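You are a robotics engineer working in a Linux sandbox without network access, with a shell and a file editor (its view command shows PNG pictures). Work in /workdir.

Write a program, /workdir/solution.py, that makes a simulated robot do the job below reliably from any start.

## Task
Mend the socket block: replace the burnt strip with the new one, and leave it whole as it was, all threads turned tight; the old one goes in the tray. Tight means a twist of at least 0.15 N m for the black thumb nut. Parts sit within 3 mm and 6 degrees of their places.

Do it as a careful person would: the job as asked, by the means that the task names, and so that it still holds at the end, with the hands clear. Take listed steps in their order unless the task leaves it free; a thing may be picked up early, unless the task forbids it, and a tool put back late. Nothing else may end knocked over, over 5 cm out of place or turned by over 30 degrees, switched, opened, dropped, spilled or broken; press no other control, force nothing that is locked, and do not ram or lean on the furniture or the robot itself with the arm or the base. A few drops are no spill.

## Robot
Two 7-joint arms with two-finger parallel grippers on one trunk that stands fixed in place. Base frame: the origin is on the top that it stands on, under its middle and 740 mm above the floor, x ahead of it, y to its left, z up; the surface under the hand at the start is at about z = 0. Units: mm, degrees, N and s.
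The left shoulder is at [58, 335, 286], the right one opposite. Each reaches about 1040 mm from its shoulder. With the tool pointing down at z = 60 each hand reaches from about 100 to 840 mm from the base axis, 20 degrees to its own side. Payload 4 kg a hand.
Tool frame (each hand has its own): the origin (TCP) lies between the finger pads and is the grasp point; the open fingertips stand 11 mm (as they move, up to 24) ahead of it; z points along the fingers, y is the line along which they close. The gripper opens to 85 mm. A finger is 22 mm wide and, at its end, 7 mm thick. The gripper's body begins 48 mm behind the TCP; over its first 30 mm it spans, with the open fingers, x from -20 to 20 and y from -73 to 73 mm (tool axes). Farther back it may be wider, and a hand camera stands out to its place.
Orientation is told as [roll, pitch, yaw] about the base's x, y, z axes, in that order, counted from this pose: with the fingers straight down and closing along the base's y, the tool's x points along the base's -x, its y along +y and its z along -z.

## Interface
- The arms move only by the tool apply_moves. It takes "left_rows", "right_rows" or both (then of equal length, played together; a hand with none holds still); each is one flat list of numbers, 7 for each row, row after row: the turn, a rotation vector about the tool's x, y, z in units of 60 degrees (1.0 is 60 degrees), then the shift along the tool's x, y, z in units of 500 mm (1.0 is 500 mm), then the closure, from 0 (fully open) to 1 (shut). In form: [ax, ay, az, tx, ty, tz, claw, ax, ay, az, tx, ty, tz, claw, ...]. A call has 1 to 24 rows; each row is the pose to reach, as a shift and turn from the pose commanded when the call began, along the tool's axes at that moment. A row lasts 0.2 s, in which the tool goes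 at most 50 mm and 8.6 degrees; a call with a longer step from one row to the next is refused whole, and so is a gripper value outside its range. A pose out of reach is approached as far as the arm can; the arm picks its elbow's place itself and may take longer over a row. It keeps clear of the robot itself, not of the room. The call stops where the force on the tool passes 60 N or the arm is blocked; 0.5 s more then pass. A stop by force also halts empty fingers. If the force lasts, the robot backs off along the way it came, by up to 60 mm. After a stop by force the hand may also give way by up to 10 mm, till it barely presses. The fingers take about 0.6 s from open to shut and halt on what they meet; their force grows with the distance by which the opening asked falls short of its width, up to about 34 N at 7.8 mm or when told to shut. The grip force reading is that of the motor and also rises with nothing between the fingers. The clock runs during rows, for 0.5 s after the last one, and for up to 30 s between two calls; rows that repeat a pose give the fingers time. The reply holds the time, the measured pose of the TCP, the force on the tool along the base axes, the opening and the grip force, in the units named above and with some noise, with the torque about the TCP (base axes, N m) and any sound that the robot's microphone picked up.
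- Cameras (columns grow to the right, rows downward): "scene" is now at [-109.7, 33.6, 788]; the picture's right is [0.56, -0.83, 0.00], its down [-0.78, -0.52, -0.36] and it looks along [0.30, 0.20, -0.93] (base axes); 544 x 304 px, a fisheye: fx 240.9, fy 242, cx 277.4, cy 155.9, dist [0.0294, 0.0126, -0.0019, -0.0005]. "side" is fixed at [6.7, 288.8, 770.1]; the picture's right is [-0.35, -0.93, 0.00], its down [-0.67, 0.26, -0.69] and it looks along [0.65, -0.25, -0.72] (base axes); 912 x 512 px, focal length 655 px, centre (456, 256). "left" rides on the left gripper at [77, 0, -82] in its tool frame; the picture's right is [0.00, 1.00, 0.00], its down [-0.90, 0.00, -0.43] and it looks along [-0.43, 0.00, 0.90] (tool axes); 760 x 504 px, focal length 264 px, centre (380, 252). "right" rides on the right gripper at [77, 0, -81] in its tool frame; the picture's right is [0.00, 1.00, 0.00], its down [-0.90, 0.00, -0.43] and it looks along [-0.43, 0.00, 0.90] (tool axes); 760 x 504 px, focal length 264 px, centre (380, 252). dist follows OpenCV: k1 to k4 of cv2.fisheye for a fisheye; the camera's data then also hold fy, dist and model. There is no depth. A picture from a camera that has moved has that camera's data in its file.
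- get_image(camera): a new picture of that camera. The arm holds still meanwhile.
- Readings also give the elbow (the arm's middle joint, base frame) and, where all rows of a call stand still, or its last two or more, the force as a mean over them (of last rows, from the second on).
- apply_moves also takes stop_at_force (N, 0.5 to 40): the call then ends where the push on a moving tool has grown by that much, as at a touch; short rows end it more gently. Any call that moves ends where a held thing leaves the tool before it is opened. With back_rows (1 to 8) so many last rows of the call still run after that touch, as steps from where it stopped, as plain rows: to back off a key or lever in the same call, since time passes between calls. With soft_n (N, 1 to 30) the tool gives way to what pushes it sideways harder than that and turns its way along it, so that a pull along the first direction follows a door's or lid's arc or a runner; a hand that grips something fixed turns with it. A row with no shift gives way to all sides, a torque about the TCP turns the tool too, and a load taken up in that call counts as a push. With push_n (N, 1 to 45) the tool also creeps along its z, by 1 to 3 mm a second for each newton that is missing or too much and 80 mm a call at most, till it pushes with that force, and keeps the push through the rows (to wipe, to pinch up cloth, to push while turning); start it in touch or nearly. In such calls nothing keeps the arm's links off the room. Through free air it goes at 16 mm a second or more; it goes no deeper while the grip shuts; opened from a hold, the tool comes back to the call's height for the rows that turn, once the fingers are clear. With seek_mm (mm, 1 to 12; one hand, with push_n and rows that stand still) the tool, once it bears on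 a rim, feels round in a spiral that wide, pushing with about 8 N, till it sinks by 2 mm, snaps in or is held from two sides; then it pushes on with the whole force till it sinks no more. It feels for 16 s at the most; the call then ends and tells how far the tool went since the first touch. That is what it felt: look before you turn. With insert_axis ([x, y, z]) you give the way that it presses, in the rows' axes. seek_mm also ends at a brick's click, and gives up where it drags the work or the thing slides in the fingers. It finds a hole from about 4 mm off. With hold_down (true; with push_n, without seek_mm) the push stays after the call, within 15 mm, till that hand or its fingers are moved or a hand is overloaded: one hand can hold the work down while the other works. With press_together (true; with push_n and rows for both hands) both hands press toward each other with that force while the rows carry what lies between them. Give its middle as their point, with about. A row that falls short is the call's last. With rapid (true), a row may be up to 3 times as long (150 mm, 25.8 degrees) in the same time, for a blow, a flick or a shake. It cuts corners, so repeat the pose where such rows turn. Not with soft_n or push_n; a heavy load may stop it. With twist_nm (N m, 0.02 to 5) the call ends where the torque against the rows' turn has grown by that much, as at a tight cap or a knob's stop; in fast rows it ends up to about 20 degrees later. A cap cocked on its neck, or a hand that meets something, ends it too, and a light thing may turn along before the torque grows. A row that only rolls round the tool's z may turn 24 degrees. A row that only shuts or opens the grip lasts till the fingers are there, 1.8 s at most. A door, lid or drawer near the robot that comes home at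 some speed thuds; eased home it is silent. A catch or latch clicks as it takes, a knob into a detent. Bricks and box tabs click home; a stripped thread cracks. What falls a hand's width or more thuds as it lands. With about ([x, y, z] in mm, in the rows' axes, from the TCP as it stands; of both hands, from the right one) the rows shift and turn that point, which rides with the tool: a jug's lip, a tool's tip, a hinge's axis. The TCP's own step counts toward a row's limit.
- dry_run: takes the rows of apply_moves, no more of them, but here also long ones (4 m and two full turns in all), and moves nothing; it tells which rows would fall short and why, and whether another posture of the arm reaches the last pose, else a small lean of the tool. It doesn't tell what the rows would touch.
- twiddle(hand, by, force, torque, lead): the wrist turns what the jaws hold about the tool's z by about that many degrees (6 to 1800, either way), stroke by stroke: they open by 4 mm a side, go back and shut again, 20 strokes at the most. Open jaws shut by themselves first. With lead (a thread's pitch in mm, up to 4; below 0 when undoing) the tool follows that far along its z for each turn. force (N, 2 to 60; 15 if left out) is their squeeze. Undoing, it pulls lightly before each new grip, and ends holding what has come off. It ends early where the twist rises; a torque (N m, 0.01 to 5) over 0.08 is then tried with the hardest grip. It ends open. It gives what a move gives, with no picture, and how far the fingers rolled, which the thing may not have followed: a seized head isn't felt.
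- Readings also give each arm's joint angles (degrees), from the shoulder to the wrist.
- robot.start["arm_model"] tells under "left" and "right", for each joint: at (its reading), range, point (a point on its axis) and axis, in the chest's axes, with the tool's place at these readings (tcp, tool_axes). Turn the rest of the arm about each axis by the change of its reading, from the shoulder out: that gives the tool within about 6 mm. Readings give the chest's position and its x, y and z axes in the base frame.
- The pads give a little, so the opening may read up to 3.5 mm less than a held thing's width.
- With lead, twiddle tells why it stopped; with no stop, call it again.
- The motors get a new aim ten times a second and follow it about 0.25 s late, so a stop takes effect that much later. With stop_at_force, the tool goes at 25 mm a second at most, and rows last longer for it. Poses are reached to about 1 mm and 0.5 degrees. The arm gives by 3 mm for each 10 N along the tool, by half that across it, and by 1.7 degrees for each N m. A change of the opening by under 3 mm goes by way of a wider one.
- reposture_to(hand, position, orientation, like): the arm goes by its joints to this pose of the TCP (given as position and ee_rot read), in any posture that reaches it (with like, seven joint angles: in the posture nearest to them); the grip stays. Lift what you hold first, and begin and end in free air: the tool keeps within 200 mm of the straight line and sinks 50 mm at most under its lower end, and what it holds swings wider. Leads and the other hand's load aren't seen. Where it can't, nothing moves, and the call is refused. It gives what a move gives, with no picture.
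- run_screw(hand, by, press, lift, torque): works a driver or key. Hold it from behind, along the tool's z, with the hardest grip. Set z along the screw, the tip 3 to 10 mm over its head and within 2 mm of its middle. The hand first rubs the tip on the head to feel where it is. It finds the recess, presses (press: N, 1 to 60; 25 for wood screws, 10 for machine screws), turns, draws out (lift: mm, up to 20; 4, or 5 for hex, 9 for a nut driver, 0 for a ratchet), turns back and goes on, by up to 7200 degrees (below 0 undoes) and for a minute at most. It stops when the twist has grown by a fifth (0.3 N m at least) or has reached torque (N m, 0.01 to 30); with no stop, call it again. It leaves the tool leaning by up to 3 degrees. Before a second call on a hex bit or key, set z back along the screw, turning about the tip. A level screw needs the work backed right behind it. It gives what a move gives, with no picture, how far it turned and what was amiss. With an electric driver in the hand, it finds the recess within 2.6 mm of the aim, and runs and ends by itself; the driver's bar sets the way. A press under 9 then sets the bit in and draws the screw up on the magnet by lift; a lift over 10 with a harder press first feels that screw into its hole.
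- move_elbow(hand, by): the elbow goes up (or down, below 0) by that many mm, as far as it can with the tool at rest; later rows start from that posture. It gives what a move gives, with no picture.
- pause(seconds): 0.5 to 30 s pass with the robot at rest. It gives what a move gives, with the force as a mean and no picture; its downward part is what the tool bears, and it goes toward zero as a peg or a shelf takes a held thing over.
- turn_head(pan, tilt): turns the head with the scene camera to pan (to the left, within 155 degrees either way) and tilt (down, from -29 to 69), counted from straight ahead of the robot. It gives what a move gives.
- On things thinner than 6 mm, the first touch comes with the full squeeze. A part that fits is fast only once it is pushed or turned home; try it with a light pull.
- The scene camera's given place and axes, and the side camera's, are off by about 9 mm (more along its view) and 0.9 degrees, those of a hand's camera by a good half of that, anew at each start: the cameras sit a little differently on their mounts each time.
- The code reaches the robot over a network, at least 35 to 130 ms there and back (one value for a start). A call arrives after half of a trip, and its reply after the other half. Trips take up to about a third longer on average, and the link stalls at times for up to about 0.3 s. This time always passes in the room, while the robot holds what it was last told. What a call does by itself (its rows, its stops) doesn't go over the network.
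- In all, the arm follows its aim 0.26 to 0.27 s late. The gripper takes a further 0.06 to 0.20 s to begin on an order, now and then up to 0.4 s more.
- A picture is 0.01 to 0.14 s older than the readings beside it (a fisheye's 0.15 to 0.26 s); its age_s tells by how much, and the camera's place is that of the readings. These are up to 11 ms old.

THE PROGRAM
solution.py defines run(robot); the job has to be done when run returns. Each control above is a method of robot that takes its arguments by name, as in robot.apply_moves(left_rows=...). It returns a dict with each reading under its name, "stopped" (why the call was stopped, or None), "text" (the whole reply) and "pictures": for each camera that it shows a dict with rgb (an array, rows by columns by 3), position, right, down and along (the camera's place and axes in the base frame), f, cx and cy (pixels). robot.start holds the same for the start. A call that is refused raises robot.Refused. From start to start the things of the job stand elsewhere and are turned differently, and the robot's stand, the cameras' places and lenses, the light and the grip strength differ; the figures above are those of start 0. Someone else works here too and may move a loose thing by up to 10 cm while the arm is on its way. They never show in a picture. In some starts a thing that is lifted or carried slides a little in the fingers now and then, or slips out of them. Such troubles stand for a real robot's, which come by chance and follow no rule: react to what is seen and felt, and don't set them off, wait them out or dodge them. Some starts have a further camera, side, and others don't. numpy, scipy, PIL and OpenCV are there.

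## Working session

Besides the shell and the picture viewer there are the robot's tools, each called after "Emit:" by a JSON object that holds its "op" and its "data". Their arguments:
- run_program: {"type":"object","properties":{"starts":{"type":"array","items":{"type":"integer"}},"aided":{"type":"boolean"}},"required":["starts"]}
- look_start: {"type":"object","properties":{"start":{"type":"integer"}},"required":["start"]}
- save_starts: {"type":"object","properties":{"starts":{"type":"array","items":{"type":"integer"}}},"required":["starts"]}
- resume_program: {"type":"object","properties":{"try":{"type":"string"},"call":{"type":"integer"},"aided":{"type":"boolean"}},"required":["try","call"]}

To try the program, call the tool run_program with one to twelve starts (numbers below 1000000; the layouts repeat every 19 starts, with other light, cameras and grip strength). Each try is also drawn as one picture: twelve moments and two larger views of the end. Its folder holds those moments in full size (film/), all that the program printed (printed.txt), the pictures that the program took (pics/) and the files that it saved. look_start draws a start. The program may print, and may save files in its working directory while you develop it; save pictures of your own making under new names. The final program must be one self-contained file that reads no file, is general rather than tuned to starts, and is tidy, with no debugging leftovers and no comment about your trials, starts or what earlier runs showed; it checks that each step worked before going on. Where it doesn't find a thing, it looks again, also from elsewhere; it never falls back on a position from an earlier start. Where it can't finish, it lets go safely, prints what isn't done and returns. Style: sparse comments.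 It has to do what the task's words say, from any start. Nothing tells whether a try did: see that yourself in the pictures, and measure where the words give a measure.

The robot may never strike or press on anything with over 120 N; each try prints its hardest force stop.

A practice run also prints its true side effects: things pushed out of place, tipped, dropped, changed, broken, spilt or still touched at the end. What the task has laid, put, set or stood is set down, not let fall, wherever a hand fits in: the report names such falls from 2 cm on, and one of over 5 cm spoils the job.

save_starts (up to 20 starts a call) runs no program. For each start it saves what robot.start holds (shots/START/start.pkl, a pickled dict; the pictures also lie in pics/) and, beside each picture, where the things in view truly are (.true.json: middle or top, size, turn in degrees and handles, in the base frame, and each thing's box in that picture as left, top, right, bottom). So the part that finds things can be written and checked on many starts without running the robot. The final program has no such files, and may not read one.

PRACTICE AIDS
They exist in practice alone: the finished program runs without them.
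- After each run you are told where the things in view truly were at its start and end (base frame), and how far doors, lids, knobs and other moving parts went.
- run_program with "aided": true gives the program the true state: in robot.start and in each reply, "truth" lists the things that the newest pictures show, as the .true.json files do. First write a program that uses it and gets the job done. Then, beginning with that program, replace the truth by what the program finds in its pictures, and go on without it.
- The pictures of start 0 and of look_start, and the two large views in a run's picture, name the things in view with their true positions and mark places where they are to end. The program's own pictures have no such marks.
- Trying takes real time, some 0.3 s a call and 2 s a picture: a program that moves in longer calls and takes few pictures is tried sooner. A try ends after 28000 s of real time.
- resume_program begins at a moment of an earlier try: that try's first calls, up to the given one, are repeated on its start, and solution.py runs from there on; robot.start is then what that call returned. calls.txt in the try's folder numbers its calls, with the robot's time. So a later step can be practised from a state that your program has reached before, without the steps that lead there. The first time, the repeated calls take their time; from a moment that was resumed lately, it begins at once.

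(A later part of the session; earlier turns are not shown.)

```bash
cd /workdir; sed -n 1,480p src/d_job.py
```

```text
# ---------------------------------------------------------------- moving about

class Mover:
    def __init__(self, robot):
        self.rig = Rig(robot)
        self.worker, self.helper = self.rig.arms
        self.solids = {'table': Solid(box(6000, 6000, 0, -100), 0)}
        self.parts, self.load, self.block, self.wall = [], None, None, None
        self.chance = np.random.default_rng(0)

    def obstacles(self, without=()):
        return ([solid for name, solid in self.solids.items() if name not in without]
                + [part.solid() for part in self.parts if part.pose and part not in (*without, self.load)])

    def gap(self, arm, q, solids, load=None):
        balls = arm.balls(q, arm.opening if load is None else arm.width)
        if load is not None:
            balls = np.vstack([balls, placed(arm.forward(q)[0], load)])
        other = self.rig.other(arm)
        gaps = [solid.gap(balls) for solid in solids] + [apart(balls, other.balls(other.q, other.width)) - 8]
        return -1e3 if arm is self.helper and self.wall.gap(balls) < 0 else min(gaps)

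    def passes(self, arm, postures, solids, load=None, margin=6., ends=()):
        """Whether the arm keeps the margin all along, or as much of it as it has at the given ends."""
        if not postures:
            return False
        margin = min([margin] + [self.gap(arm, postures[end], solids) - 1.5 for end in ends])
        return all(self.gap(arm, q, solids, load) >= margin for q in postures)

    def posture(self, arm, pose, solids=None, margin=0.):
        solids = self.obstacles() if solids is None else solids
        for swivel in (0, -20, 20, -40, 40):
            q = arm.solve(pose, swivel)
            if q is not None and self.gap(arm, q, solids) >= margin:
                return q
        return None

    def travel(self, arm, pose, goal=None):
        """Takes the empty hand to a pose in free air: in straight lines if it can, else by its joints."""
        solids = self.obstacles()
        goal = self.posture(arm, pose, solids) if goal is None else goal
        if goal is None:
            raise Barred(f'the {arm.side} arm has no room for a pose')

        def raised(start):
            return start.moved(UP * max(0, 120 - start.p[2]))
        for stops in ([pose], [raised(arm.aim), raised(pose), pose]):
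            postures = arm.trace(arm.q, [arm.aim, *through([arm.aim, *stops], 15, 6)])
            if postures and np.abs(postures[-1] - goal).max() < 40 and self.passes(arm, postures, solids, ends=(0, -1)):
                for stop in stops:
                    if norm(stop.p - arm.aim.p) > 1 or stop is pose:
                        arm.go(stop)
                return
        leave, swings = self.detour(arm, pose, goal, solids)
        arm.go(leave)
        for q in swings:
            arm.swing(q)
        arm.go(pose, 25)

    def detour(self, arm, pose, goal, solids):
        """A pose to draw back to, and postures to swing through from there to a clear approach of the goal."""
        def clear(a, b):
            return self.passes(arm, list(np.linspace(a, b, 2 + int(np.abs(b - a).max() / 2))), solids, margin=20)
        firsts, lasts = trees = [[(away, [q]) for away, q in self.exits(arm, *end, solids)]
                                 for end in ((arm.aim, arm.q), (pose, goal))]
        for (_, last), (leave, first) in product(lasts, firsts):
            if clear(*first, *last):
                return leave, last
        folded = self.resting(arm, goal)
        blends = self.chance.dirichlet((1, 1, 1), 100) @ np.array([folded, arm.q, goal])
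        for via in (folded, *self.chance.normal(blends, 15)):
            if not arm.allowed(via) or arm.forward(via)[0].p[2] < 150:
                continue
            first, last = links = [next((way for way in tree if clear(via, way[1][-1])), None) for tree in trees]
            if first and last:
                return first[0], [*first[1][1:], via, *last[1][::-1]]
            for tree, link in zip(trees, links):
                if link and len(tree) < 15:
                    tree.append((link[0], [*link[1], via]))
        raise Barred(f'the {arm.side} arm has no clear way')

    def exits(self, arm, pose, q, solids):
        """Poses that a clear, straight move up and inward leads to, with their postures."""
        outward, sideways = arm.wrist(pose) * (1, 1, 0), self.block.R[:, 1] * np.sign(self.block.local(pose.p)[1])
        for up, aside in ((0, 0), (60, 0), (130, 0), (60, 40), (130, 70)):
            back = outward / norm(outward) * np.clip(norm(outward) - 660, 0, up / 3)
            away = pose.moved(UP * up - back - sideways * aside)
            postures = arm.trace(q, [pose] + between(pose, away, 15))
            if self.passes(arm, postures, solids, ends=(0,)):
                yield away, postures[-1]

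    def resting(self, arm, q):
        """A folded posture, high up and turned a little inward of the block's line."""
        inward = -np.sign(self.block.local(arm.shoulder)[1] - self.block.local(self.rig.other(arm).shoulder)[1])
        turn = (self.block.heading + 7 * inward) * arm.axes[0, 2]
        return np.array([turn, 4, 0, 70, 0, 106, np.clip(q[6], -140, 140)])

    def rest(self, arm):
        q = self.resting(arm, arm.q)
        if np.abs(arm.q - q).max() > 3:
            self.travel(arm, arm.forward(q)[0], q)

    def back_off(self, arm, by=45.):
        for way in (UP * by, UP * by * .7 - arm.aim.R[:, 2] * by, -arm.aim.R[:, 2] * by):
            if arm.trace(arm.q, between(arm.aim, arm.aim.moved(way), 10)):
                break
        arm.shift(way, 20)


# ---------------------------------------------------------------- keeping track of the things

class Finder(Mover):
    def __init__(self, robot):
        super().__init__(robot)
        self.eyes = Eyes(self.rig)
        self.nuts = [Part(NUT, u, 0, COVER_TOP) for u in STUDS]
        self.outlets = [Part(OUTLET, *seat) for seat in SEATS]
        self.cover = Part(COVER, 0, 0, BASE_TOP)
        self.burnt, self.new = (Part(kind, 0, CHANNEL, BASE_TOP) for kind in (BURNT, NEW))
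        self.tray = Part(TRAY, 0, 0, 0)
        self.parts = [*self.nuts, *self.outlets, self.cover, self.burnt, self.new, self.tray]
        self.candidates = (guess for shots in self.glimpses() for guess in rough_blocks(shots))
        self.survey, self.bare = [], None

    def glimpses(self):
        yield list(self.eyes.first.values())
        for pan in (0, 45, -45):
            self.rig.call('turn_head', pan=pan, tilt=55)
            yield [self.eyes.picture('scene'), *map(self.eyes.shoot, self.rig.arms)]

    def share_work(self):
        self.worker, self.helper = sorted(self.rig.arms, key=lambda arm: norm(arm.shoulder - self.block.p))
        # The room beyond the helper's shoulder is unknown, so that arm stays on this side of it.
        outer = self.block.local(self.helper.shoulder)[1]
        self.wall = Solid(self.block.at(box(6000, 200, 2000) + ACROSS * (outer + np.sign(outer) * 175)), 0)
        self.wall.margin = min(0, self.wall.gap(self.helper.balls(self.helper.q, 85)) - 5)
        self.helper.shift(UP * max(0, 400 - self.helper.pose.p[2]))
        self.rest(self.helper)

    def find_block(self):
        guess = next(self.candidates, None)
        if guess is None:
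            raise Stuck('the socket block does not show')
        self.block = guess
        self.solids['unseen'] = Solid(self.block.at(box(900, 900, 80)))
        self.share_work()

        def glance(place, heading, lean):
            self.travel(self.worker, self.block @ Pose(place, tool(heading, lean)))
            return self.eyes.shoot(self.worker)
        wide = [glance((-150, 40, 260), 0, 20), glance((20, 30, 230), -10, 35)]
        block = find(BLOCK, wide[1:], self.block, 100, ways=LEVELLED)
        if block is None:
            raise Setback('the socket block is not where it seemed to be')
        self.block = flat(block.p * (1, 1, 0), block.heading)
        close = [glance(*view) for view in (((-10, 0, 120), 0, 20), ((0, 20, 110), -80, 0),
                                            ((-20, 0, 110), 0, 0), ((0, -20, 110), 80, 0))]
        self.survey = wide + close
        self.move_block(self.eyes.calibrate(self.worker, self.survey, self.block))
        for part in (*self.nuts, *self.outlets, self.cover, self.burnt):
            part.pose, part.steady = self.block @ part.home, True

    def look_round(self):
        self.eyes.leaflet = leaflet = find_leaflet(self.survey, self.block)
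        if leaflet:
            self.solids['leaflet'] = Solid(leaflet.at(LEAFLET.corners), 8)
            for shot in self.survey:
                shot.hide(LEAFLET.corners, leaflet, 6)
        else:
            self.solids['leaflet'] = Solid(self.block.at(box(600, 200, 265) + ACROSS * (BOARD[0, 1] - 140)))
        self.solids.pop('unseen', None)
        self.bare = bare_wood(self.survey, self.block)
        self.search(self.tray, self.block.at((BOARD[0, 0] / 2, BOARD[:, 1].mean(), 0)))
        self.search(self.new, self.block.at((BOARD[1, 0] / 2, BOARD[:, 1].mean(), 0)), self.survey[1::-1])

    def move_block(self, block):
        """Takes note of the block's pose; what sits on it goes along."""
        for part in self.parts:
            if part.pose and self.on_block(part):
                part.pose = block @ self.block.inverse() @ part.pose
        self.block = block

        def solid(corners, u=0., v=0., margin=1.5):
            return Solid(block.at(corners + (u, v, 0)), margin)
        self.solids.update(board=solid(box(*(BOARD[1] - BOARD[0]), BOARD_TOP), *BOARD.mean(0), 0),
                           cleats=solid(box(320, 76, 16)), base=solid(box(300, 56, 37)),
                           cord=solid(box(150, 90, 28), -135, 35))
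        self.solids.update({f'stud {u}': solid(box(18, 18, STUD_TOP), u) for u in STUDS})

    def on_block(self, part):
        u, v, z = self.block.local(part.pose.p)
        return abs(u) < 150 and abs(v) < 29 and z > BASE_TOP - 4

    def at_home(self, part, pose=None):
        off = (self.block @ part.home).inverse() @ (pose or part.pose)
        top = off.p[2] + abs(off.R[2, 0]) * part.kind.size[0] / 2
        high = {COVER: 7, BURNT: 8, NEW: 3.5}.get(part.kind, 2.5)
        return norm(off.p[:2]) < 3 and -4 < top < high and max(off.tilt, abs(wrap(off.heading, part.kind.period))) < 8

    def check_block(self):
        kind = BLOCK if all(map(self.at_home, self.outlets)) else BASE
        for distance in (240, 320, 240):
            shot = self.view(self.block.at(UP * BASE_TOP), distance, self.block.heading, (17, 35, 0))
            block = find(kind, [shot], self.block, 150)
            if block is not None:
                shift = norm(block.p - self.block.p)
                self.move_block(block)
                if shift < 15 and distance < 300:
                    return
        raise Setback(f'the {kind.name} does not show well')

    def view(self, point, distance, heading=None, leans=(0, 17, 35, 50, 65), aside=0):
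        """Takes a picture from where the worker's camera sees the point clear of the fingers."""
        arm = self.worker
        if arm.opening < 85:
            arm.grip(85.)
        azimuth = arm.azimuth(point)
        headings = [azimuth, azimuth - 30, azimuth + 30] if heading is None else [heading, azimuth]
        for back, heading, lean, side in product((distance, distance + 70), headings, leans, {aside, -aside}):
            R = tool(heading, lean)
            ray = R @ spin(-ACROSS * (17 if distance < 200 else 24)) @ UP
            pose = Pose(point - ray * back - R @ (77, side, -82), R)
            q = self.posture(arm, pose, margin=15)
            if q is not None:
                with suppress(Barred):
                    self.travel(arm, pose, q)
                    return self.eyes.shoot(arm)
        raise Barred('there is no place to look from')

    def look_at(self, kind, pose, aside=0):
        top, turn = pose.at(UP * kind.size[2]), wrap(pose.heading - self.block.heading, 180)
        if not kind.long:
            return self.view(top, 165, self.block.heading, aside=aside)
        return self.view(top, 240, self.block.heading + turn * (abs(turn) < 40), (17, 35, 50, 65, 0), aside)

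    def others(self, part):
        return [other.pose for other in self.parts if other.kind is part.kind and other is not part]

    def study(self, part, guess):
        """Looks for the part next to the guess from two sides, which tell its height too. True if it is there."""
        kind, others, guess = part.kind, self.others(part), part.kind.upright(guess)
        shots = [self.look_at(kind, guess)]
        rough = (find(kind, shots, guess, 60, others, TILTED if kind.long else LEVELLED)
                 or find_tipped(kind, shots, guess.p, 60, others, .6))
        if rough is None:
            return False
        rough = kind.upright(rough)
        if norm((rough.p - guess.p)[:2]) > 30:
            shots = [self.look_at(kind, rough)]
        pose = self.measure(part, [*shots, self.look_at(kind, rough, 60)], rough)
        if pose is None or kind.among(pose, others):
            return False
        part.pose, part.steady = pose, True
        return True

    def measure(self, part, shots, rough):
        """The part's pose in these shots: at home, level on table or board, or however else it lies; or None."""
        kind = part.kind
        pose, sure = confirm(kind, shots, rough, TILTED if kind.long else LEVELLED)

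        def resting(z):
            return confirm(kind, shots, flat((*pose.p[:2], self.block.p[2] + z), pose.heading))[0]
        if sure < (.85 if kind is NUT else .68) or not -6 < pose.p[2] < 70:
            pose = None
        elif self.at_home(part, pose):
            return resting(part.home.p[2])
        rests = [z for z in (0, BOARD_TOP) if pose and abs(pose.p[2] - self.block.p[2] - z) < 2.5 and pose.tilt < 1.5]
        pose = resting(*rests) if rests else find_tipped(kind, shots, rough.p, 20, self.others(part)) or pose
        if pose and kind is NUT and pose.tilt < 45 and collar_up(shots, pose):
            return pose @ Pose(UP * 17, spin(AHEAD * 180))
        return pose

    def search(self, part, near, shots=()):
        """Looks for the part in the given shots, then in new ones, ever farther from the point."""
        kind, near, others = part.kind, near * (1, 1, 0), self.others(part)
        places = sorted(self.block.at(list(product((-260, 0, 260), (-110, 140), [0]))), key=lambda p: norm(p - near))
        for source in (*shots, near, *places):
            with suppress(Barred):
                shot = source if isinstance(source, Shot) else self.view(source, 300)
                middle = shot.camera.p * (1, 1, 0) + UP * BOARD_TOP
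                for guess in sightings(kind.looks, [shot], middle, 450, kind.step):
                    pose, sure = confirm(kind, [shot], guess, LEVELLED)
                    if sure > .55 and abs(pose.p[2] - 20) < 45 and not kind.among(pose, others) and self.study(part, pose):
                        return
                pose = find_tipped(kind, [shot], middle, 260, others, .55)
                if pose and self.study(part, pose):
                    return
        raise Setback(f'the {kind.name} does not show anywhere')

    def confirmed(self, part, shot, within):
        """The part's pose in the shot if it is that near to where it should be; else None."""
        pose, sure = confirm(part.kind, [shot], part.pose)
        corners = box(*part.kind.size) if part.kind is not NUT else np.zeros((1, 3))
        near = norm(pose.at(corners) - part.pose.at(corners)).max() < within
        return pose if near and sure > (.65 if part.pose.tilt < 1 else .5) else None

    def locate(self, part):
        pose = part.steady and self.confirmed(part, self.look_at(part.kind, part.pose), 5)
        if pose:
            part.pose = pose
        elif not self.study(part, part.pose):
            self.search(part, part.pose.p)


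# ---------------------------------------------------------------- taking and putting

class Handler(Finder):
    def __init__(self, robot):
        super().__init__(robot)
        self.carrier = self.held = self.holding = None
        self.tried = []

    def floor(self, points):
        """The height of the one bare, level surface under all these points, or None."""
        inset = board_inset(self.block, points)
        if not self.bare(points).all():
            return None
        return BOARD_TOP if inset.min() > 4 else 0. if inset.max() < -4 else None

    def spot(self, part, spare=24, farthest=715):
        """Where the part is put aside: the nearest bare place that the hand reaches well."""
        if part.spot:
            return part.spot
        kind = part.kind
        lean = self.plan_strokes(part)[0] if kind is NUT else 0
        taken = self.obstacles(('table', 'board', part))
        taken += [other.solid(other.spot) for other in self.parts if other.spot and other is not part]
        length, width = kind.size[0] + spare, max(kind.size[1] + spare, kind.opening + 30)
        room = np.array([(x, y, 8, 4) for x in np.linspace(-length / 2, length / 2, int(length // 10) + 1)
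                         for y in np.linspace(-width / 2, width / 2, int(width // 10) + 1)])
        side = np.sign(self.block.local(self.worker.shoulder)[1])

        def cost(place):
            return norm(place - part.home.p[:2]) + 150 * (place[1] * side < 80)
        for u, v in sorted(product(range(-300, 301, 10), range(-300, 301, 10)), key=cost):
            spot = self.block @ flat((u, v, 0))
            z = self.floor(spot.at(room[:, :3]))
            if z is None:
                continue
            spot = spot.moved(UP * z)
            reach = norm(self.worker.wrist(pinch(spot.p, self.usual_heading(kind, spot.p), lean, 20, kind.held)))
            if 290 < reach < farthest and all(solid.gap(placed(spot, room)) > 0 for solid in taken):
                part.spot = spot
                return spot
        raise Setback(f'there is no room to put down the {kind.name}')

    def parked(self, part):
        return norm(part.pose.p - self.spot(part).p) < 12 and part.pose.tilt < 6

    def usual_heading(self, kind, point):
        return self.worker.azimuth(point) if kind is NUT else self.block.heading

    def tool_for(self, kind, held, target, heading=None):
        """The tool pose that brings the held part to the target, by the symmetry nearest to the heading."""
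        pose = target @ held.inverse()
        turn = wrap((self.usual_heading(kind, target.p) if heading is None else heading) - facing(pose))
        return pose.turned(turn - wrap(turn, kind.period), target.p)

    def choose_grip(self, part, pose, target, leans=(0, 12), slack=0.):
        kind, arm = part.kind, self.worker
        seated = norm(pose.p - self.block.at(part.home.p)) < 8
        solids = [] if seated else self.obstacles((part,))
        usual = self.usual_heading(kind, pose.p)
        headings = [usual + off for off in (0, -30, 30, -60, 60, 90)] if kind is NUT else \
            sorted((pose.heading, pose.heading + 180), key=lambda h: abs(wrap(h - usual)))
        for lean, heading in product(leans, headings):
            for point in sorted(pose.at(np.outer(kind.grips, AHEAD)), key=lambda p: norm(p - arm.shoulder)):
                grip = pinch(point, heading, lean, kind.clear, kind.held)
                there = self.tool_for(kind, grip.inverse() @ pose, target)
                outward = arm.wrist(grip) / norm(arm.wrist(grip)) * slack
                if (abs(wrap(heading - arm.azimuth(point))) < 125
                        and all(solid.gap(placed(grip, hand_balls(kind.opening))) > 0 for solid in solids)
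                        and all(arm.solve(end.moved(UP * up)) is not None
                                for end in (grip.moved(outward), there) for up in (0, 45))):
                    return grip, point
        return None

    def reach_for(self, arm, part, grip, opening, away=UP * 45, goal=None):
        arm.opening = opening
        self.travel(arm, grip.moved(away), goal)
        arm.settle(grip.moved(away * .4), 1.)
        if not self.confirmed(part, self.eyes.shoot(arm), 5 if arm is self.worker else 15):
            part.steady = False
            raise Setback(f'the {part.kind.name} is no longer where it was')
        self.descend(arm, part, grip)

    def descend(self, arm, part, grip):
        if not arm.go(arm.corrected(grip), 5, stop_at_force=8):
            if norm(arm.pose.p - grip.p) > 1:
                arm.go(arm.corrected(grip))
        elif norm(arm.pose.p - grip.p) > 2.5:
            part.steady = False
            raise Setback('the fingers met something on their way down')

    def close_on(self, arm, part, point, spare=4):
        arm.grip(0.)
        part.steady = False
        if not part.kind.fills(arm.width, spare):
            raise Setback(f'the fingers did not close on the {part.kind.name}')
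        self.note_hold(arm, part, point)

    def note_hold(self, arm, part, point):
        """The pads square the part up and centre it."""
        across = arm.pose.R[:, 1]
        pose = part.kind.squared(part.pose, across, point)
        pose = pose.moved(across * (across @ (arm.pose.p - pose.p)))
        self.carrier, self.load, self.held = arm, part, arm.pose.inverse() @ pose

    def take(self, part, target, leans=(0, 12)):
        choice = (part.kind.long or part.pose.tilt < 1) and self.choose_grip(part, part.pose, target, leans)
        if not choice:
            self.rescue(part)
            raise Setback(f'the {part.kind.name} lay awkwardly')
        self.reach_for(self.worker, part, choice[0], part.kind.opening)
        self.close_on(self.worker, part, choice[1])

    def untried(self, grip):
        return not any(norm(grip.p - old.p) < 15 and norm(rotvec(grip.R.T @ old.R)) < 12 for old in self.tried)

    def awkward_grips(self, part):
        """Pinches that fit round the part however it lies: their cost, pose, lean and opening."""
        kind, arm, pose = part.kind, self.worker, part.pose
        firm, around = self.obstacles((part, 'cord', 'cleats')), self.obstacles((part, 'table', 'board'))
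        body, lowest = pose.at(kind.balls[:, :3]), 3 if kind in (NEW, BURNT) else kind.clear
        for turn, skew, lean, along in product(range(0, 360, max(kind.sides, 30)), (0,) if kind.long else (0, -18, 18),
                                               (0, 20, -20, 40, 68), (0, -.28, .28)):
            across = pose.turned(skew).R @ spin(UP * turn)[:, 1]
            heading, opening = bearing(across) - 90, np.ptp(body @ across) + 22
            astray = abs(wrap(heading - arm.azimuth(pose.p)))
            point = flat(kind.foot(pose), heading).at(AHEAD * along * kind.size[0])
            for clear in np.arange(lowest, 40, 3) if astray < 125 and abs(across[2]) < .5 else ():
                grip = pinch(point, heading, lean, clear, kind.held)
                hand, between_pads = placed(grip, hand_balls(opening)), grip.local(body)
                if min(solid.gap(hand) for solid in firm) > 0:
                    bite = np.mean((np.abs(between_pads[:, 0]) < 12) & (between_pads[:, 2] < tip_ahead(kind.held) + 1))
                    if bite * kind.size[0] > 7 and self.untried(grip) and arm.reaches(grip.moved(UP * 45)):
                        room = min(5, *(solid.gap(hand) for solid in around))
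                        cost = abs(lean) / 4 + 20 * abs(along) + 40 * abs(across[2]) + 2 * abs(skew) + astray / 20
                        yield cost - room - 20 * bite, grip, lean, opening
                    break

    def plan_rescue(self, part):
        """A pinch, and the tool pose that stands the part on its spot as nearly upright as the hand can lean."""
        kind, arm, solids, options = part.kind, self.worker, self.obstacles((part,)), []
        spot = self.spot(part)
        for cost, grip, lean, opening in self.awkward_grips(part):
            upright = lean - 30 - wrap(angle_about(-grip.R[:, 1], part.pose.R[:, 2], UP) - 30)
            options += [(cost + (last - upright) ** 2 / 60 + abs(last) / 20, grip, last, opening)
                        for last in {np.clip(upright, -most, 66) for most in range(28, 61, 4)} | {lean}]
        for _, grip, last, opening in sorted(options, key=lambda option: option[0]):
            arm.opening = opening
            held = grip.inverse() @ kind.squared(part.pose, grip.R[:, 1], kind.foot(part.pose))
            q = self.posture(arm, grip, self.obstacles((part, 'cord', 'cleats')), -2)
            rise = q is not None and arm.trace(q, between(grip, grip.moved(UP * 45), 15))
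            ends = [Pose(spot.p, tool(spot.heading + turn, last)) for turn in range(0, 360, max(kind.sides, 30))]
            ends = [end.moved(spot.p - kind.foot(end @ held)) for end in ends if rise]
            for end in sorted(ends, key=lambda end: abs(wrap(facing(end) - facing(grip)))
                              + 2 * abs(wrap((end @ held).heading - spot.heading, kind.period))):
                if (all(solid.gap(placed(end, hand_balls(opening))) > -4 * (solid.margin == 0) for solid in solids)
                        and self.lowest_way(arm, q, grip, end, placed(held, kind.balls), solids, 10)):
                    return grip, rise[-1], opening, end
        self.tried.clear()
        raise Setback(f'the hand can not get at the {kind.name}')

    def rescue(self, part):
        """Puts a part that lies hemmed in or tipped over on a bare spot."""
        arm, usual, part.spot = self.worker, part.spot, None
        for spare, farthest in ((70 if part.pose.tilt > 60 else 24, 620), (24, 715)):
            with suppress(Setback):
                self.spot(part, spare, farthest)
        part.spot = part.spot or usual
        grip, above, opening, end = self.plan_rescue(part)
        self.tried.append(grip)
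        self.reach_for(arm, part, grip, opening, goal=above)
        self.close_on(arm, part, part.kind.foot(part.pose), opening - part.kind.held - 6)
        self.set_down(arm, end)
        self.tried.clear()

    def lowest_way(self, arm, q, start, end, load, solids, jump=12):
        """The corners of the way that keeps the part in hand lowest, stepping over what lies between; or None."""
```

```bash
cd /workdir; sed -n 481,1010p src/d_job.py
```

```text
        bottoms = np.array([placed(pose, load)[:, 2].min() - 4 for pose in (start, end)])
        a, b = start.moved(-UP * bottoms[0]), end.moved(-UP * bottoms[1])
        aside = self.block.R[:, 1] * (self.block.R[:, 1] @ (b.p - a.p))
        balls = np.vstack([load, hand_balls(arm.width)]) + (0, 0, 0, 5)
        routes = []
        for stops in ([a, b], [a, a.moved(aside), b], [a, b.moved(-aside), b]):
            level = [a, *through(stops, 4, 2)]
            swept = np.array([placed(pose, balls) for pose in level])
            needed = np.max([solid.rise(swept) for solid in solids], axis=0)
            needed[[0, -1]] = np.maximum(needed[[0, -1]], bottoms + 6)
            needed = np.ceil(maximum_filter1d(needed, 3) / 9) * 9
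            heights = np.minimum(np.maximum.accumulate(needed), np.maximum.accumulate(needed[::-1])[::-1])
            steps = np.diff(heights, prepend=0, append=0) != 0
            way = [pose.moved(UP * height) for pose, height, bend in zip(level, heights, steps[1:] | steps[:-1])
                   if bend or norm(pose.p - stops[1].p) < .01]
            if heights.max() < 100:
                routes += [((heights + more).sum(), [pose.moved(UP * more) for pose in way]) for more in (0, 12, 30)]
        for _, way in sorted(routes, key=lambda route: route[0]):
            rise, across = between(start, way[0], 15), through(way, 12, 4)
            postures = all(map(arm.reaches, way)) and arm.trace(q, rise + across + between(way[-1], end, 15))
            if (postures and np.abs(np.diff(postures, axis=0)).max() < jump
                    and self.passes(arm, postures[len(rise):len(rise) + len(across)], solids, load, 3)):
                return way
        return None

    def carry(self, arm, end):
        """Lifts the held part and carries it low, to above where the tool pose puts it."""
        way = self.lowest_way(arm, arm.q, arm.pose, end, placed(self.held, self.load.kind.balls), self.obstacles())
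        if way is None:
            raise Setback(f'there is no way to carry the {self.load.kind.name}')
        if not self.comes_free(arm):
            self.let_go(arm)
            raise Setback('a part does not come free')
        for corner in (arm.corrected(way[0]), *way[1:]):
            arm.go(corner, 25 if abs(corner.p[2] - arm.aim.p[2]) < 2 else 10)
            self.still_held(arm)

    def comes_free(self, arm):
        """Lifts the grip a little, or more while the block is held down; if that stays a pull, it goes back."""
        start = arm.aim
        for _ in range(1 if self.holding is None else 3):
            arm.shift(UP * 5, 2, rest=3)
            if arm.force[2] > -1.8:
                return True
        arm.go(start, 2)
        return False

    def still_held(self, arm):
        if not self.load.kind.fills(arm.width, 16):
            raise Setback(f'the {self.load.kind.name} slipped out of the fingers')

    def check_hold(self, arm):
        """Looks whether the part has slid in the fingers, and takes note of it."""
        kind, shots, pose = self.load.kind, [self.eyes.shoot(arm)], arm.pose @ self.held
        fits = [fit(kind.marks, shots, pose.moved(-UP * down), TILTED if kind.long else SUNK) for down in (0, 7)]
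        sure, seen = max(((agreement(kind.marks[0], shots, seen)[0], seen) for seen in fits), key=lambda pair: pair[0])
        slide = pose.inverse() @ seen
        if sure < .6 or norm(slide.p) > 12 or slide.tilt > 10:
            raise Setback(f'the {kind.name} does not sit well in the fingers')
        if norm(slide.p[::2]) > (3.5 if kind is NEW else 2) or slide.tilt > (2.5 if kind is NEW else 1.5):
            self.held = self.held @ Pose(slide.p * (1, 0, 1), spin(rotvec(slide.R) * ACROSS))

    def let_go(self, arm):
        part, self.load = self.load, None
        part.pose = arm.pose @ self.held
        arm.grip(22. if part.kind is NEW and self.on_block(part) else max(part.kind.opening, arm.width + 10))
        self.back_off(arm)

    def touch_down(self, arm, end, beyond, force):
        """Lowers the tool till it touches, slowly at the last; gives its height above the end pose."""
        if arm.pose.p[2] < end.p[2] + 14 or not arm.go(arm.corrected(end.moved(UP * 10)), 5, stop_at_force=force):
            arm.go(arm.corrected(end.moved(-UP * beyond)), 2, stop_at_force=force)
        self.still_held(arm)
        return arm.pose.p[2] - end.p[2]

    def set_down(self, arm, end):
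        part = self.load
        self.carry(arm, end)
        if not -8 < self.touch_down(arm, end, 10, 3) < 12:
            self.solids[f'doubt {len(self.solids)}'], part.spot = part.solid(end @ self.held), None
            raise Setback(f'the {part.kind.name} did not come down on a bare place')
        self.let_go(arm)

    def park(self, part):
        self.set_down(self.worker, self.tool_for(part.kind, self.held, self.spot(part)))
        part.pose = flat((*part.pose.p[:2], part.spot.p[2]), part.pose.heading)
        part.steady = True

    def put_in(self, end, mouth, force):
        """Brings the held part over its place, which it meets at the height of the mouth, and feels it in."""
        arm, kind, target, snaps = self.worker, self.load.kind, end @ self.held, self.rig.snaps
        self.carry(arm, end)
        if kind is not NUT:
            self.check_hold(arm)
        end = target @ self.held.inverse()
        above = end.moved(UP * (mouth + 2.5))
        if arm.pose.p[2] > above.p[2] + 4:
            arm.settle(Pose((*end.p[:2], arm.pose.p[2]), end.R), .8)
            if arm.go(arm.corrected(above), 4, stop_at_force=force) and arm.pose.p[2] > above.p[2] + 4:
                raise Setback(f'the {kind.name} met something above its place')
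        arm.settle(above, .5, 4)
        arm.go(arm.corrected(end.moved(-UP * 5)), 2, stop_at_force=force)
        feels = [dict(force=3, circle=circle) for circle in (1.5, 2.5, 2.5, 3.5)] if kind.long else \
            [dict(force=force), dict(force=10, seek_mm=3), dict(force=10, seek_mm=5)]
        height, slack = arm.pose.p[2], 1.
        while height > end.p[2] + slack and not (kind is OUTLET and self.rig.snaps > snaps):
            self.still_held(arm)
            if not feels:
                raise Setback(f'the {kind.name} does not go into its place')
            height, slack = arm.press(**feels.pop(0)), 2.
        self.still_held(arm)

    def hold_pose(self, u, heading, lean):
        z, width = (STUD_TOP - 11, 6) if u in STUDS else (OUTLET_TOP, 0)
        point = self.block.at((u + (0 if u in STUDS else -2), 0, z))
        return pinch(point, self.block.heading + heading, lean, 0, width, 180)

    def plan_hold(self, u, outlet):
        """The helper's pose and posture on the block that leave the worker the most room."""
        worker, helper = self.worker, self.helper
        grip = pinch(outlet.pose.p, self.block.heading, 0, OUTLET.clear, OUTLET.held)
        there = self.tool_for(OUTLET, grip.inverse() @ outlet.pose, self.spot(outlet))
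        postures = [worker.solve(pose) for pose in (grip, grip.moved(UP * 45), there.moved(UP * 45), there)]
        balls = np.vstack([worker.balls(q, OUTLET.opening) for q in postures if q is not None])
        solids = [self.solids['table'], self.solids['leaflet'], self.tray.solid()]
        options = []
        for heading, lean, swivel in product((-20, -10, 0, 10, 20), (30, 38), (-30, -15, 0, 15, 30)):
            pose = self.hold_pose(u, heading, lean)
            q = helper.solve(pose, swivel)
            if q is not None and helper.solve(pose.moved(UP * 30), swivel) is not None:
                own = helper.balls(q, 20)
                room = min(apart(own[:25], balls), 60) + min(apart(own, balls), 30)
                if min(solid.gap(own) for solid in solids) > 10 and self.wall.gap(own) > 0:
                    options.append((room - .05 * abs(swivel) - .05 * abs(heading), heading, lean, swivel))
        if not options:
            raise Stuck('the other hand can not hold the block down')
        _, heading, lean, swivel = max(options)
        return self.hold_pose(u, heading, lean), swivel

    def hold_block(self, u, outlet):
        """The helper holds the block down, on an outlet or by a stud."""
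        arm = self.helper
        pose, swivel = self.plan_hold(u, outlet)
        arm.grip(20. if u in STUDS else 0.)
        above = pose.moved(UP * 30)
        self.travel(arm, above, arm.solve(above, swivel))
        arm.settle(pose.moved(UP * 14), 1.)
        self.holding = u
        if u in STUDS:
            arm.go(arm.corrected(pose), 4, stop_at_force=5)
            arm.grip(0.)
            if not 2 < arm.width < 10:
                raise Setback('the other hand missed the stud')
        elif not arm.go(arm.corrected(pose.moved(-UP * 5)), 3, stop_at_force=3):
            raise Setback('the other hand did not find the block')
        arm.push([arm.aim] * 4, 12, hold_down=True)
        arm.aim = arm.pose

    def release_block(self):
        if self.holding is not None:
            if self.holding in STUDS:
                self.helper.grip(20.)
            self.holding = None
            self.helper.shift(UP * 30 - self.helper.aim.R[:, 2] * 10, 15)

    def recover(self):
        """Frees both hands: what is held goes to its spot if it can, else straight down."""
        part, arm = self.load, self.carrier
        if part and arm is self.worker:
            with suppress(Setback):
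                self.still_held(arm)
                self.park(part)
        if self.load:
            with suppress(Setback):
                self.still_held(arm)
                arm.shift(-UP * 100, 3, stop_at_force=3)
            self.let_go(arm)
            part.pose = flat((*part.pose.p[:2], min(part.pose.p[2], BOARD_TOP + 30 * self.on_block(part))),
                             part.pose.heading)
        self.release_block()
        for arm in self.rig.arms:
            if arm.pose.p[2] < 100:
                arm.grip(min(85, max(arm.opening, arm.width + 10)))
                self.back_off(arm)
        if self.block:
            self.rest(self.helper)


# ---------------------------------------------------------------- the job

class Job(Handler):
    def far_grips(self, strip):
        """Leaning pinches of the strip, the plainest first; a skew one swings it round as the fingers shut."""
        solids, things = self.obstacles((self.new,)), self.obstacles(('table', 'board', self.new))
        options = []
        for arm, along, way, skew, lean in product(self.rig.arms, range(-84, 85, 12), (0, 180), range(-50, 51, 10),
                                                   (0, 20, 35, 45, 53, 60, 66)):
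            point, heading = strip.at(AHEAD * along), strip.heading + way + skew
            astray = abs(wrap(heading - arm.azimuth(point)))
            if astray < 70 and abs(along) + 18 / np.cos(np.radians(skew)) + abs(skew) / 8 < 104:
                stretch = max(0, norm(arm.wrist(pinch(point, heading, lean, 3, NEW.held))) - 700)
                cost = abs(skew) + .7 * lean + .2 * abs(along) + .3 * astray + .7 * stretch + 35 * (arm is self.helper)
                options.append((cost, arm, point, heading, lean, skew))
        for _, arm, point, heading, lean, skew in sorted(options, key=lambda option: option[0]):
            opening = min(80, 34 + 40 * np.tan(np.radians(abs(skew))))
            for clear in (3, 7):
                grip = pinch(point, heading, lean, clear, NEW.held)
                if arm.reaches(grip) and all(solid.gap(placed(grip, hand_balls(width))) > 0
                                             for width in (opening, NEW.held) for solid in solids):
                    swept = np.vstack([placed(strip.turned(angle, point), NEW.balls + (0, 0, 0, -2))
                                       for angle in np.linspace(0, skew, 6)[1:]])
                    if all(solid.gap(swept) > 0 for solid in things if skew):
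                        yield arm, grip, point, opening, strip.turned(skew, point)
                    break

    def stages(self):
        """Places on the board for the strip; those from which it can be fitted cost least."""
        solids, home = self.obstacles(('table', 'board', self.new)), self.block @ self.new.home
        away = norm(self.new.pose.p - self.worker.shoulder)
        stages = []
        for u, v, heading in product(range(-120, 321, 40), range(-170, 61, 20), range(-90, 90, 15)):
            pose = self.block @ flat((u, v, BOARD_TOP), heading)
            balls = placed(pose, NEW.balls)
            if board_inset(self.block, balls[:, :3]).min() < 10 or min(solid.gap(balls) for solid in solids) < 18:
                continue
            distance = norm(pose.p - self.worker.shoulder)
            if self.choose_grip(self.new, pose, home, (0,), 12):
                stages.append((.3 * abs(heading), pose))
            elif self.choose_grip(self.new, pose, home, slack=12):
                stages.append((50 + .3 * abs(heading), pose))
            elif distance < away - 60:
                stages.append((distance, pose))
        return stages

    def plan_fetch(self):
        solids, things = self.obstacles((self.new,)), self.obstacles(('table', 'board', self.new))
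        stages, plans = self.stages(), []
        for count, (arm, grip, point, opening, strip) in enumerate(self.far_grips(self.new.pose)):
            if count > 80 or len(plans) > 5:
                break
            away = UP * 35 - grip.R[:, 2] * 20
            start = self.posture(arm, grip.moved(away), solids, 4)
            descent = start is not None and arm.trace(start, between(grip.moved(away), grip, 10))
            if not self.untried(grip) or not descent or self.gap(arm, descent[-1], solids) < 0:
                continue
            held = grip.inverse() @ strip
            load, ends = placed(held, NEW.balls), []
            for cost, stage in stages:
                end = self.tool_for(NEW, held, stage, facing(grip))
                turn = abs(wrap(stage.heading - strip.heading, 180))
                ends.append((cost + .3 * norm(end.p - grip.p) + .5 * turn, end))
            ends = ((cost, end) for cost, end in sorted(ends, key=lambda entry: entry[0]) if arm.reaches(end)
                    and all(solid.gap(placed(end, hand_balls(30))) > 4 for solid in things))
            for _, (cost, end) in zip(range(12), ends):
                if self.lowest_way(arm, descent[-1], grip, end, load, solids, 8):
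                    plans.append((cost, arm, grip, point, opening, away, start, end))
                    break
            if plans and plans[-1][0] < 400:
                break
        return min(plans, key=lambda plan: plan[0])[1:] if plans else None

    def fetch_strip(self):
        """Brings the new strip to where the worker can take it upright."""
        for _ in range(5):
            if self.choose_grip(self.new, self.new.pose, self.block @ self.new.home):
                return
            self.rest(self.worker)
            plan = self.plan_fetch()
            if plan is None:
                self.tried.clear()
                raise Setback('neither hand can get at the new strip')
            arm, grip, point, opening, away, start, end = plan
            self.tried.append(grip)
            self.reach_for(arm, self.new, grip, opening, away, start)
            self.close_on(arm, self.new, point)
            self.set_down(arm, end)
            self.rest(self.helper)
            self.locate(self.new)
        raise Setback('the new strip is still out of reach')

    def lay_out(self):
        self.locate(self.new)
        self.fetch_strip()
        for part in (*self.outlets, *self.nuts, self.cover):
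            self.spot(part)

    def plan_strokes(self, nut):
        """The lean, middle heading and half sweep of the longest strokes that the arm can give the nut."""
        arm, point = self.worker, self.block.at(nut.home.p) + UP * 25
        middle, best = arm.azimuth(point), None
        for lean in (0, 20, 28):
            q = arm.solve(pinch(point, middle, lean, NUT.clear, NUT.held))
            for half in (150, 120, 90, 70, 60, 55, 50, 45, 40, 30) if q is not None else ():
                ways = [self.stroke(point, lean, middle, middle + side * half, 0, 8) for side in (-1, 1)]
                if all(self.passes(arm, arm.trace(q, way), [self.solids['leaflet']], margin=15) for way in ways):
                    best = (lean, middle, half) if best is None or half > best[2] + 15 else best
                    break
        if best is None:
            raise Stuck('a thumb nut is out of reach')
        return best

    @staticmethod
    def stroke(point, lean, start, end, rise=0., step=None):
        n = max(1, int(np.ceil(abs(end - start) / (step or (8 if lean else 22)))))
        return [pinch(point + UP * rise * k / n, start + (end - start) * k / n, lean, NUT.clear, NUT.held)
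                for k in range(1, n + 1)]

    def heading_near(self, middle):
        return middle + wrap(facing(self.worker.aim) - middle)

    def turn_to(self, point, lean, middle, heading, rise=0., step=None, **options):
        """Turns the hand round the nut's axis."""
        arm, now = self.worker, self.heading_near(middle)
        start = pinch(point, now, lean, NUT.clear, NUT.held)
        if norm(start.p - arm.aim.p) > .01 or norm(rotvec(start.R.T @ arm.aim.R)) > .01:
            arm.go(start, 10)
        return arm.play(self.stroke(point, lean, now, heading, rise, step), **options)

    def regrip(self, point, lean, middle, heading):
        if abs(self.heading_near(middle) - heading) > 2:
            self.worker.grip(NUT.opening)
            self.turn_to(point, lean, middle, heading)
        self.worker.grip(0.)
        if not NUT.fills(self.worker.width):
            raise Setback('the fingers lost the thumb nut')

    def unscrew(self, nut):
        arm, point = self.worker, self.block.at(nut.home.p)
        lean, middle, half = self.plan_strokes(nut)
        start, end, lead = middle - half, middle + half, PITCH * half / 180
        risen = np.clip(nut.pose.p[2] - point[2] - 1, 0, THREAD)
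        arm.opening, nut.steady = NUT.opening, False
        self.travel(arm, pinch(point + UP * 30, middle, lean, NUT.clear, NUT.held))
        self.turn_to(point + UP * 30, lean, middle, start)
        arm.settle(pinch(point + UP * (risen + 18), start, lean, NUT.clear, NUT.held), .8)
        self.descend(arm, nut, pinch(point + UP * risen, start, lean, NUT.clear, NUT.held))
        while risen < 2 * THREAD:
            here = point + UP * min(risen, THREAD)
            nut.pose = flat(here)
            self.regrip(here, lean, middle, start)
            self.turn_to(here, lean, middle, end, lead if lean and risen < THREAD else 0)
            risen += lead
            if risen > THREAD + .1:
                self.note_hold(arm, nut, here)
                if self.comes_free(arm):
                    self.turn_to(point + UP * (THREAD + 8), lean, middle, middle)
                    return
                self.load = None
        raise Setback('a thumb nut does not come off')

    def tighten(self, point, lean, middle, half):
        """Turns the nut on in small steps from a fresh grip; gives the highest twist over three steps running."""
        arm, twists, best = self.worker, [], 0.
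        self.regrip(point, lean, middle, middle + half)
        for pose in self.stroke(point, lean, middle + half, middle - half, step=4):
            arm.go(pose)
            twists.append(arm.torque[2] + np.cross(arm.pose.p - point, arm.force)[2] / 1000)
            best = max(best, sum(twists[-3:]) / 3)
            if best > FIRM:
                break
        return best

    def screw_on(self, nut, lean, middle, half):
        arm, point, left, twists = self.worker, self.block.at(nut.home.p), THREAD, []
        self.load, nut.pose = None, flat(point + UP * THREAD)
        while left > -THREAD:
            start = self.heading_near(middle)
            lead = PITCH * (start - middle + half) / 360
            met = self.turn_to(point + UP * max(left, 0), lean, middle, middle - half,
                               -lead if lean and left > 0 else 0, 5 if left - lead < .7 else None, twist_nm=.12)
            left -= PITCH * (start - self.heading_near(middle)) / 360
            here = point + UP * max(left, 0)
            if met:
                twists.append(self.tighten(here, lean, middle, min(half, 45)))
                left -= PITCH / 6
            # A weak grip slips off the lobes before the nut is firm; then it has to be tight twice over.
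            if max(twists, default=0) > FIRM or sum(twist > TIGHT for twist in twists) > 1:
                arm.grip(NUT.opening)
                self.back_off(arm)
                return
            self.regrip(here, lean, middle, middle + half)
        raise Setback('a thumb nut does not draw tight')

    def on_stud(self, nut):
        off = nut.pose.p - self.block.at(nut.home.p)
        return norm(off[:2]) < 8 and -5 < off[2] < THREAD + 3

    def remove(self, part):
        """Takes a thumb nut or the cover off the block and puts it aside."""
        self.check_block()
        self.locate(part)
        if not self.parked(part):
            self.unscrew(part) if part.kind is NUT and self.on_stud(part) else self.take(part, self.spot(part))
            self.park(part)

    def remove_outlet(self, outlet):
        arm, last = self.worker, outlet is self.outlets[-1]
        u = STUDS[-1] if last else OUTLETS[-1]
        if self.holding is None:
            self.check_block()
            self.locate(outlet)
            if self.parked(outlet):
                return
        if self.at_home(outlet) and self.holding != u:
            self.release_block()
            self.travel(arm, pinch(self.spot(outlet).p + UP * 60, self.block.heading, 0, 0, 40))
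            self.hold_block(u, outlet)
        self.take(outlet, self.spot(outlet))
        self.park(outlet)
        if last:
            self.release_block()
            self.rest(self.helper)
            self.rig.snaps = 0

    def in_tray(self):
        ends = self.tray.pose.local(self.burnt.pose.at(box(*BURNT.size)))
        return np.all(np.abs(ends) < np.array(TRAY.size) / (2, 2, 1) + (0, 0, 3))

    def discard_strip(self):
        self.locate(self.tray)
        self.check_block()
        self.locate(self.burnt)
        if not self.in_tray():
            target = self.tray.pose @ Pose(UP * TRAY_FLOOR)
            self.take(self.burnt, target)
            self.set_down(self.worker, self.tool_for(BURNT, self.held, target))
            self.locate(self.burnt)
            self.locate(self.tray)
        if not self.in_tray():
            raise Setback('the burnt strip is not in the tray')

    def found_home(self, part):
        self.locate(part)
        if self.on_block(part) and not self.at_home(part):
            with suppress(Setback):
                self.check_block()
            part.steady = False
            self.locate(part)
        return self.at_home(part)

    def fit(self, part, mouth, force):
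        if self.on_block(part) and self.found_home(part):
            return
        if self.on_block(part):
            self.take(part, self.spot(part))
            self.park(part)
        self.check_block()
        self.locate(part)
        if part is self.new:
            self.fetch_strip()
        target = self.block @ part.home
        self.take(part, target)
        self.put_in(self.tool_for(part.kind, self.held, target), mouth, force)
        self.let_go(self.worker)
        if not self.found_home(part):
            raise Setback(f'the {part.kind.name} is not in its place')

    def fit_nut(self, nut):
        self.check_block()
        lean, middle, half = self.plan_strokes(nut)
        self.locate(nut)
        target = (self.block @ nut.home).moved(UP * THREAD)
        if self.on_stud(nut):
            self.unscrew(nut)
        else:
            self.take(nut, target, (lean,))
        self.put_in(self.tool_for(NUT, self.held, target, middle), 6, 6)
        self.screw_on(nut, lean, middle, half)
        nut.pose = self.block @ nut.home
        if not self.found_home(nut):
            raise Setback('a thumb nut is tight before it is down')

    def press_outlets(self):
        """Presses the outlets down, unless all have been heard to snap home and stay there."""
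        arm = self.worker
        if self.rig.snaps < len(self.outlets):
            self.check_block()
            arm.grip(0.)
            for outlet in self.outlets:
                top = pinch(outlet.pose.at(UP * OUTLET.size[2]), self.block.heading, 0, 0, 0)
                self.travel(arm, top.moved(UP * 12))
                if not arm.go(arm.corrected(top.moved(-UP * 8)), 2, stop_at_force=3):
                    raise Setback('the fingers did not find an outlet')
                arm.press(12)
                arm.shift(UP * 20)
            self.rig.snaps = len(self.outlets)

    def steps(self):
        ends = list(zip(('far', 'near'), self.nuts))
        places = list(zip(('far', 'middle', 'near'), self.outlets))
        return [('find the block', self.find_block),
                ('find the tray and the new strip', self.look_round),
                ('bring the new strip within reach', self.lay_out),
                *[(f'take off the {end} thumb nut', self.remove, nut) for end, nut in ends],
                ('take off the cover', self.remove, self.cover),
                *[(f'pull off the {place} outlet', self.remove_outlet, outlet) for place, outlet in places],
                ('put the burnt strip in the tray', self.discard_strip),
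                ('fit the new strip', self.fit, self.new, 5, 5),
                *[(f'snap on the {place} outlet', self.fit, outlet, 6, 8) for place, outlet in places],
                ('put on the cover', self.fit, self.cover, 16, 5),
                ('see that the outlets are home', self.press_outlets),
                *[(f'screw the {end} thumb nut tight', self.fit_nut, nut) for end, nut in reversed(ends)],
                ('see that the outlets stayed home', self.press_outlets),
                ('take the hand away', lambda: self.rest(self.worker))]

    def attempt(self, step, *arguments, tries=9):
        for _ in range(tries):
            try:
                return step(*arguments)
            except MISHAPS as mishap:
                print(f'Setback: {mishap}.')
                with suppress(*MISHAPS):
                    self.recover()
        raise Stuck('a step failed every time')


def run(robot):
    job = Job(robot)
    steps = job.steps()
    try:
        while steps:
            job.attempt(*steps[0][1:])
            steps.pop(0)
        print('The socket block is mended and the burnt strip is in the tray.')
    except Stuck as reason:
        with suppress(Stuck, *MISHAPS):
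            job.recover()
            if job.block:
                job.rest(job.worker)
        print(f'Stopped, as {reason}. Not done: {"; ".join(step[0] for step in steps)}.')
```

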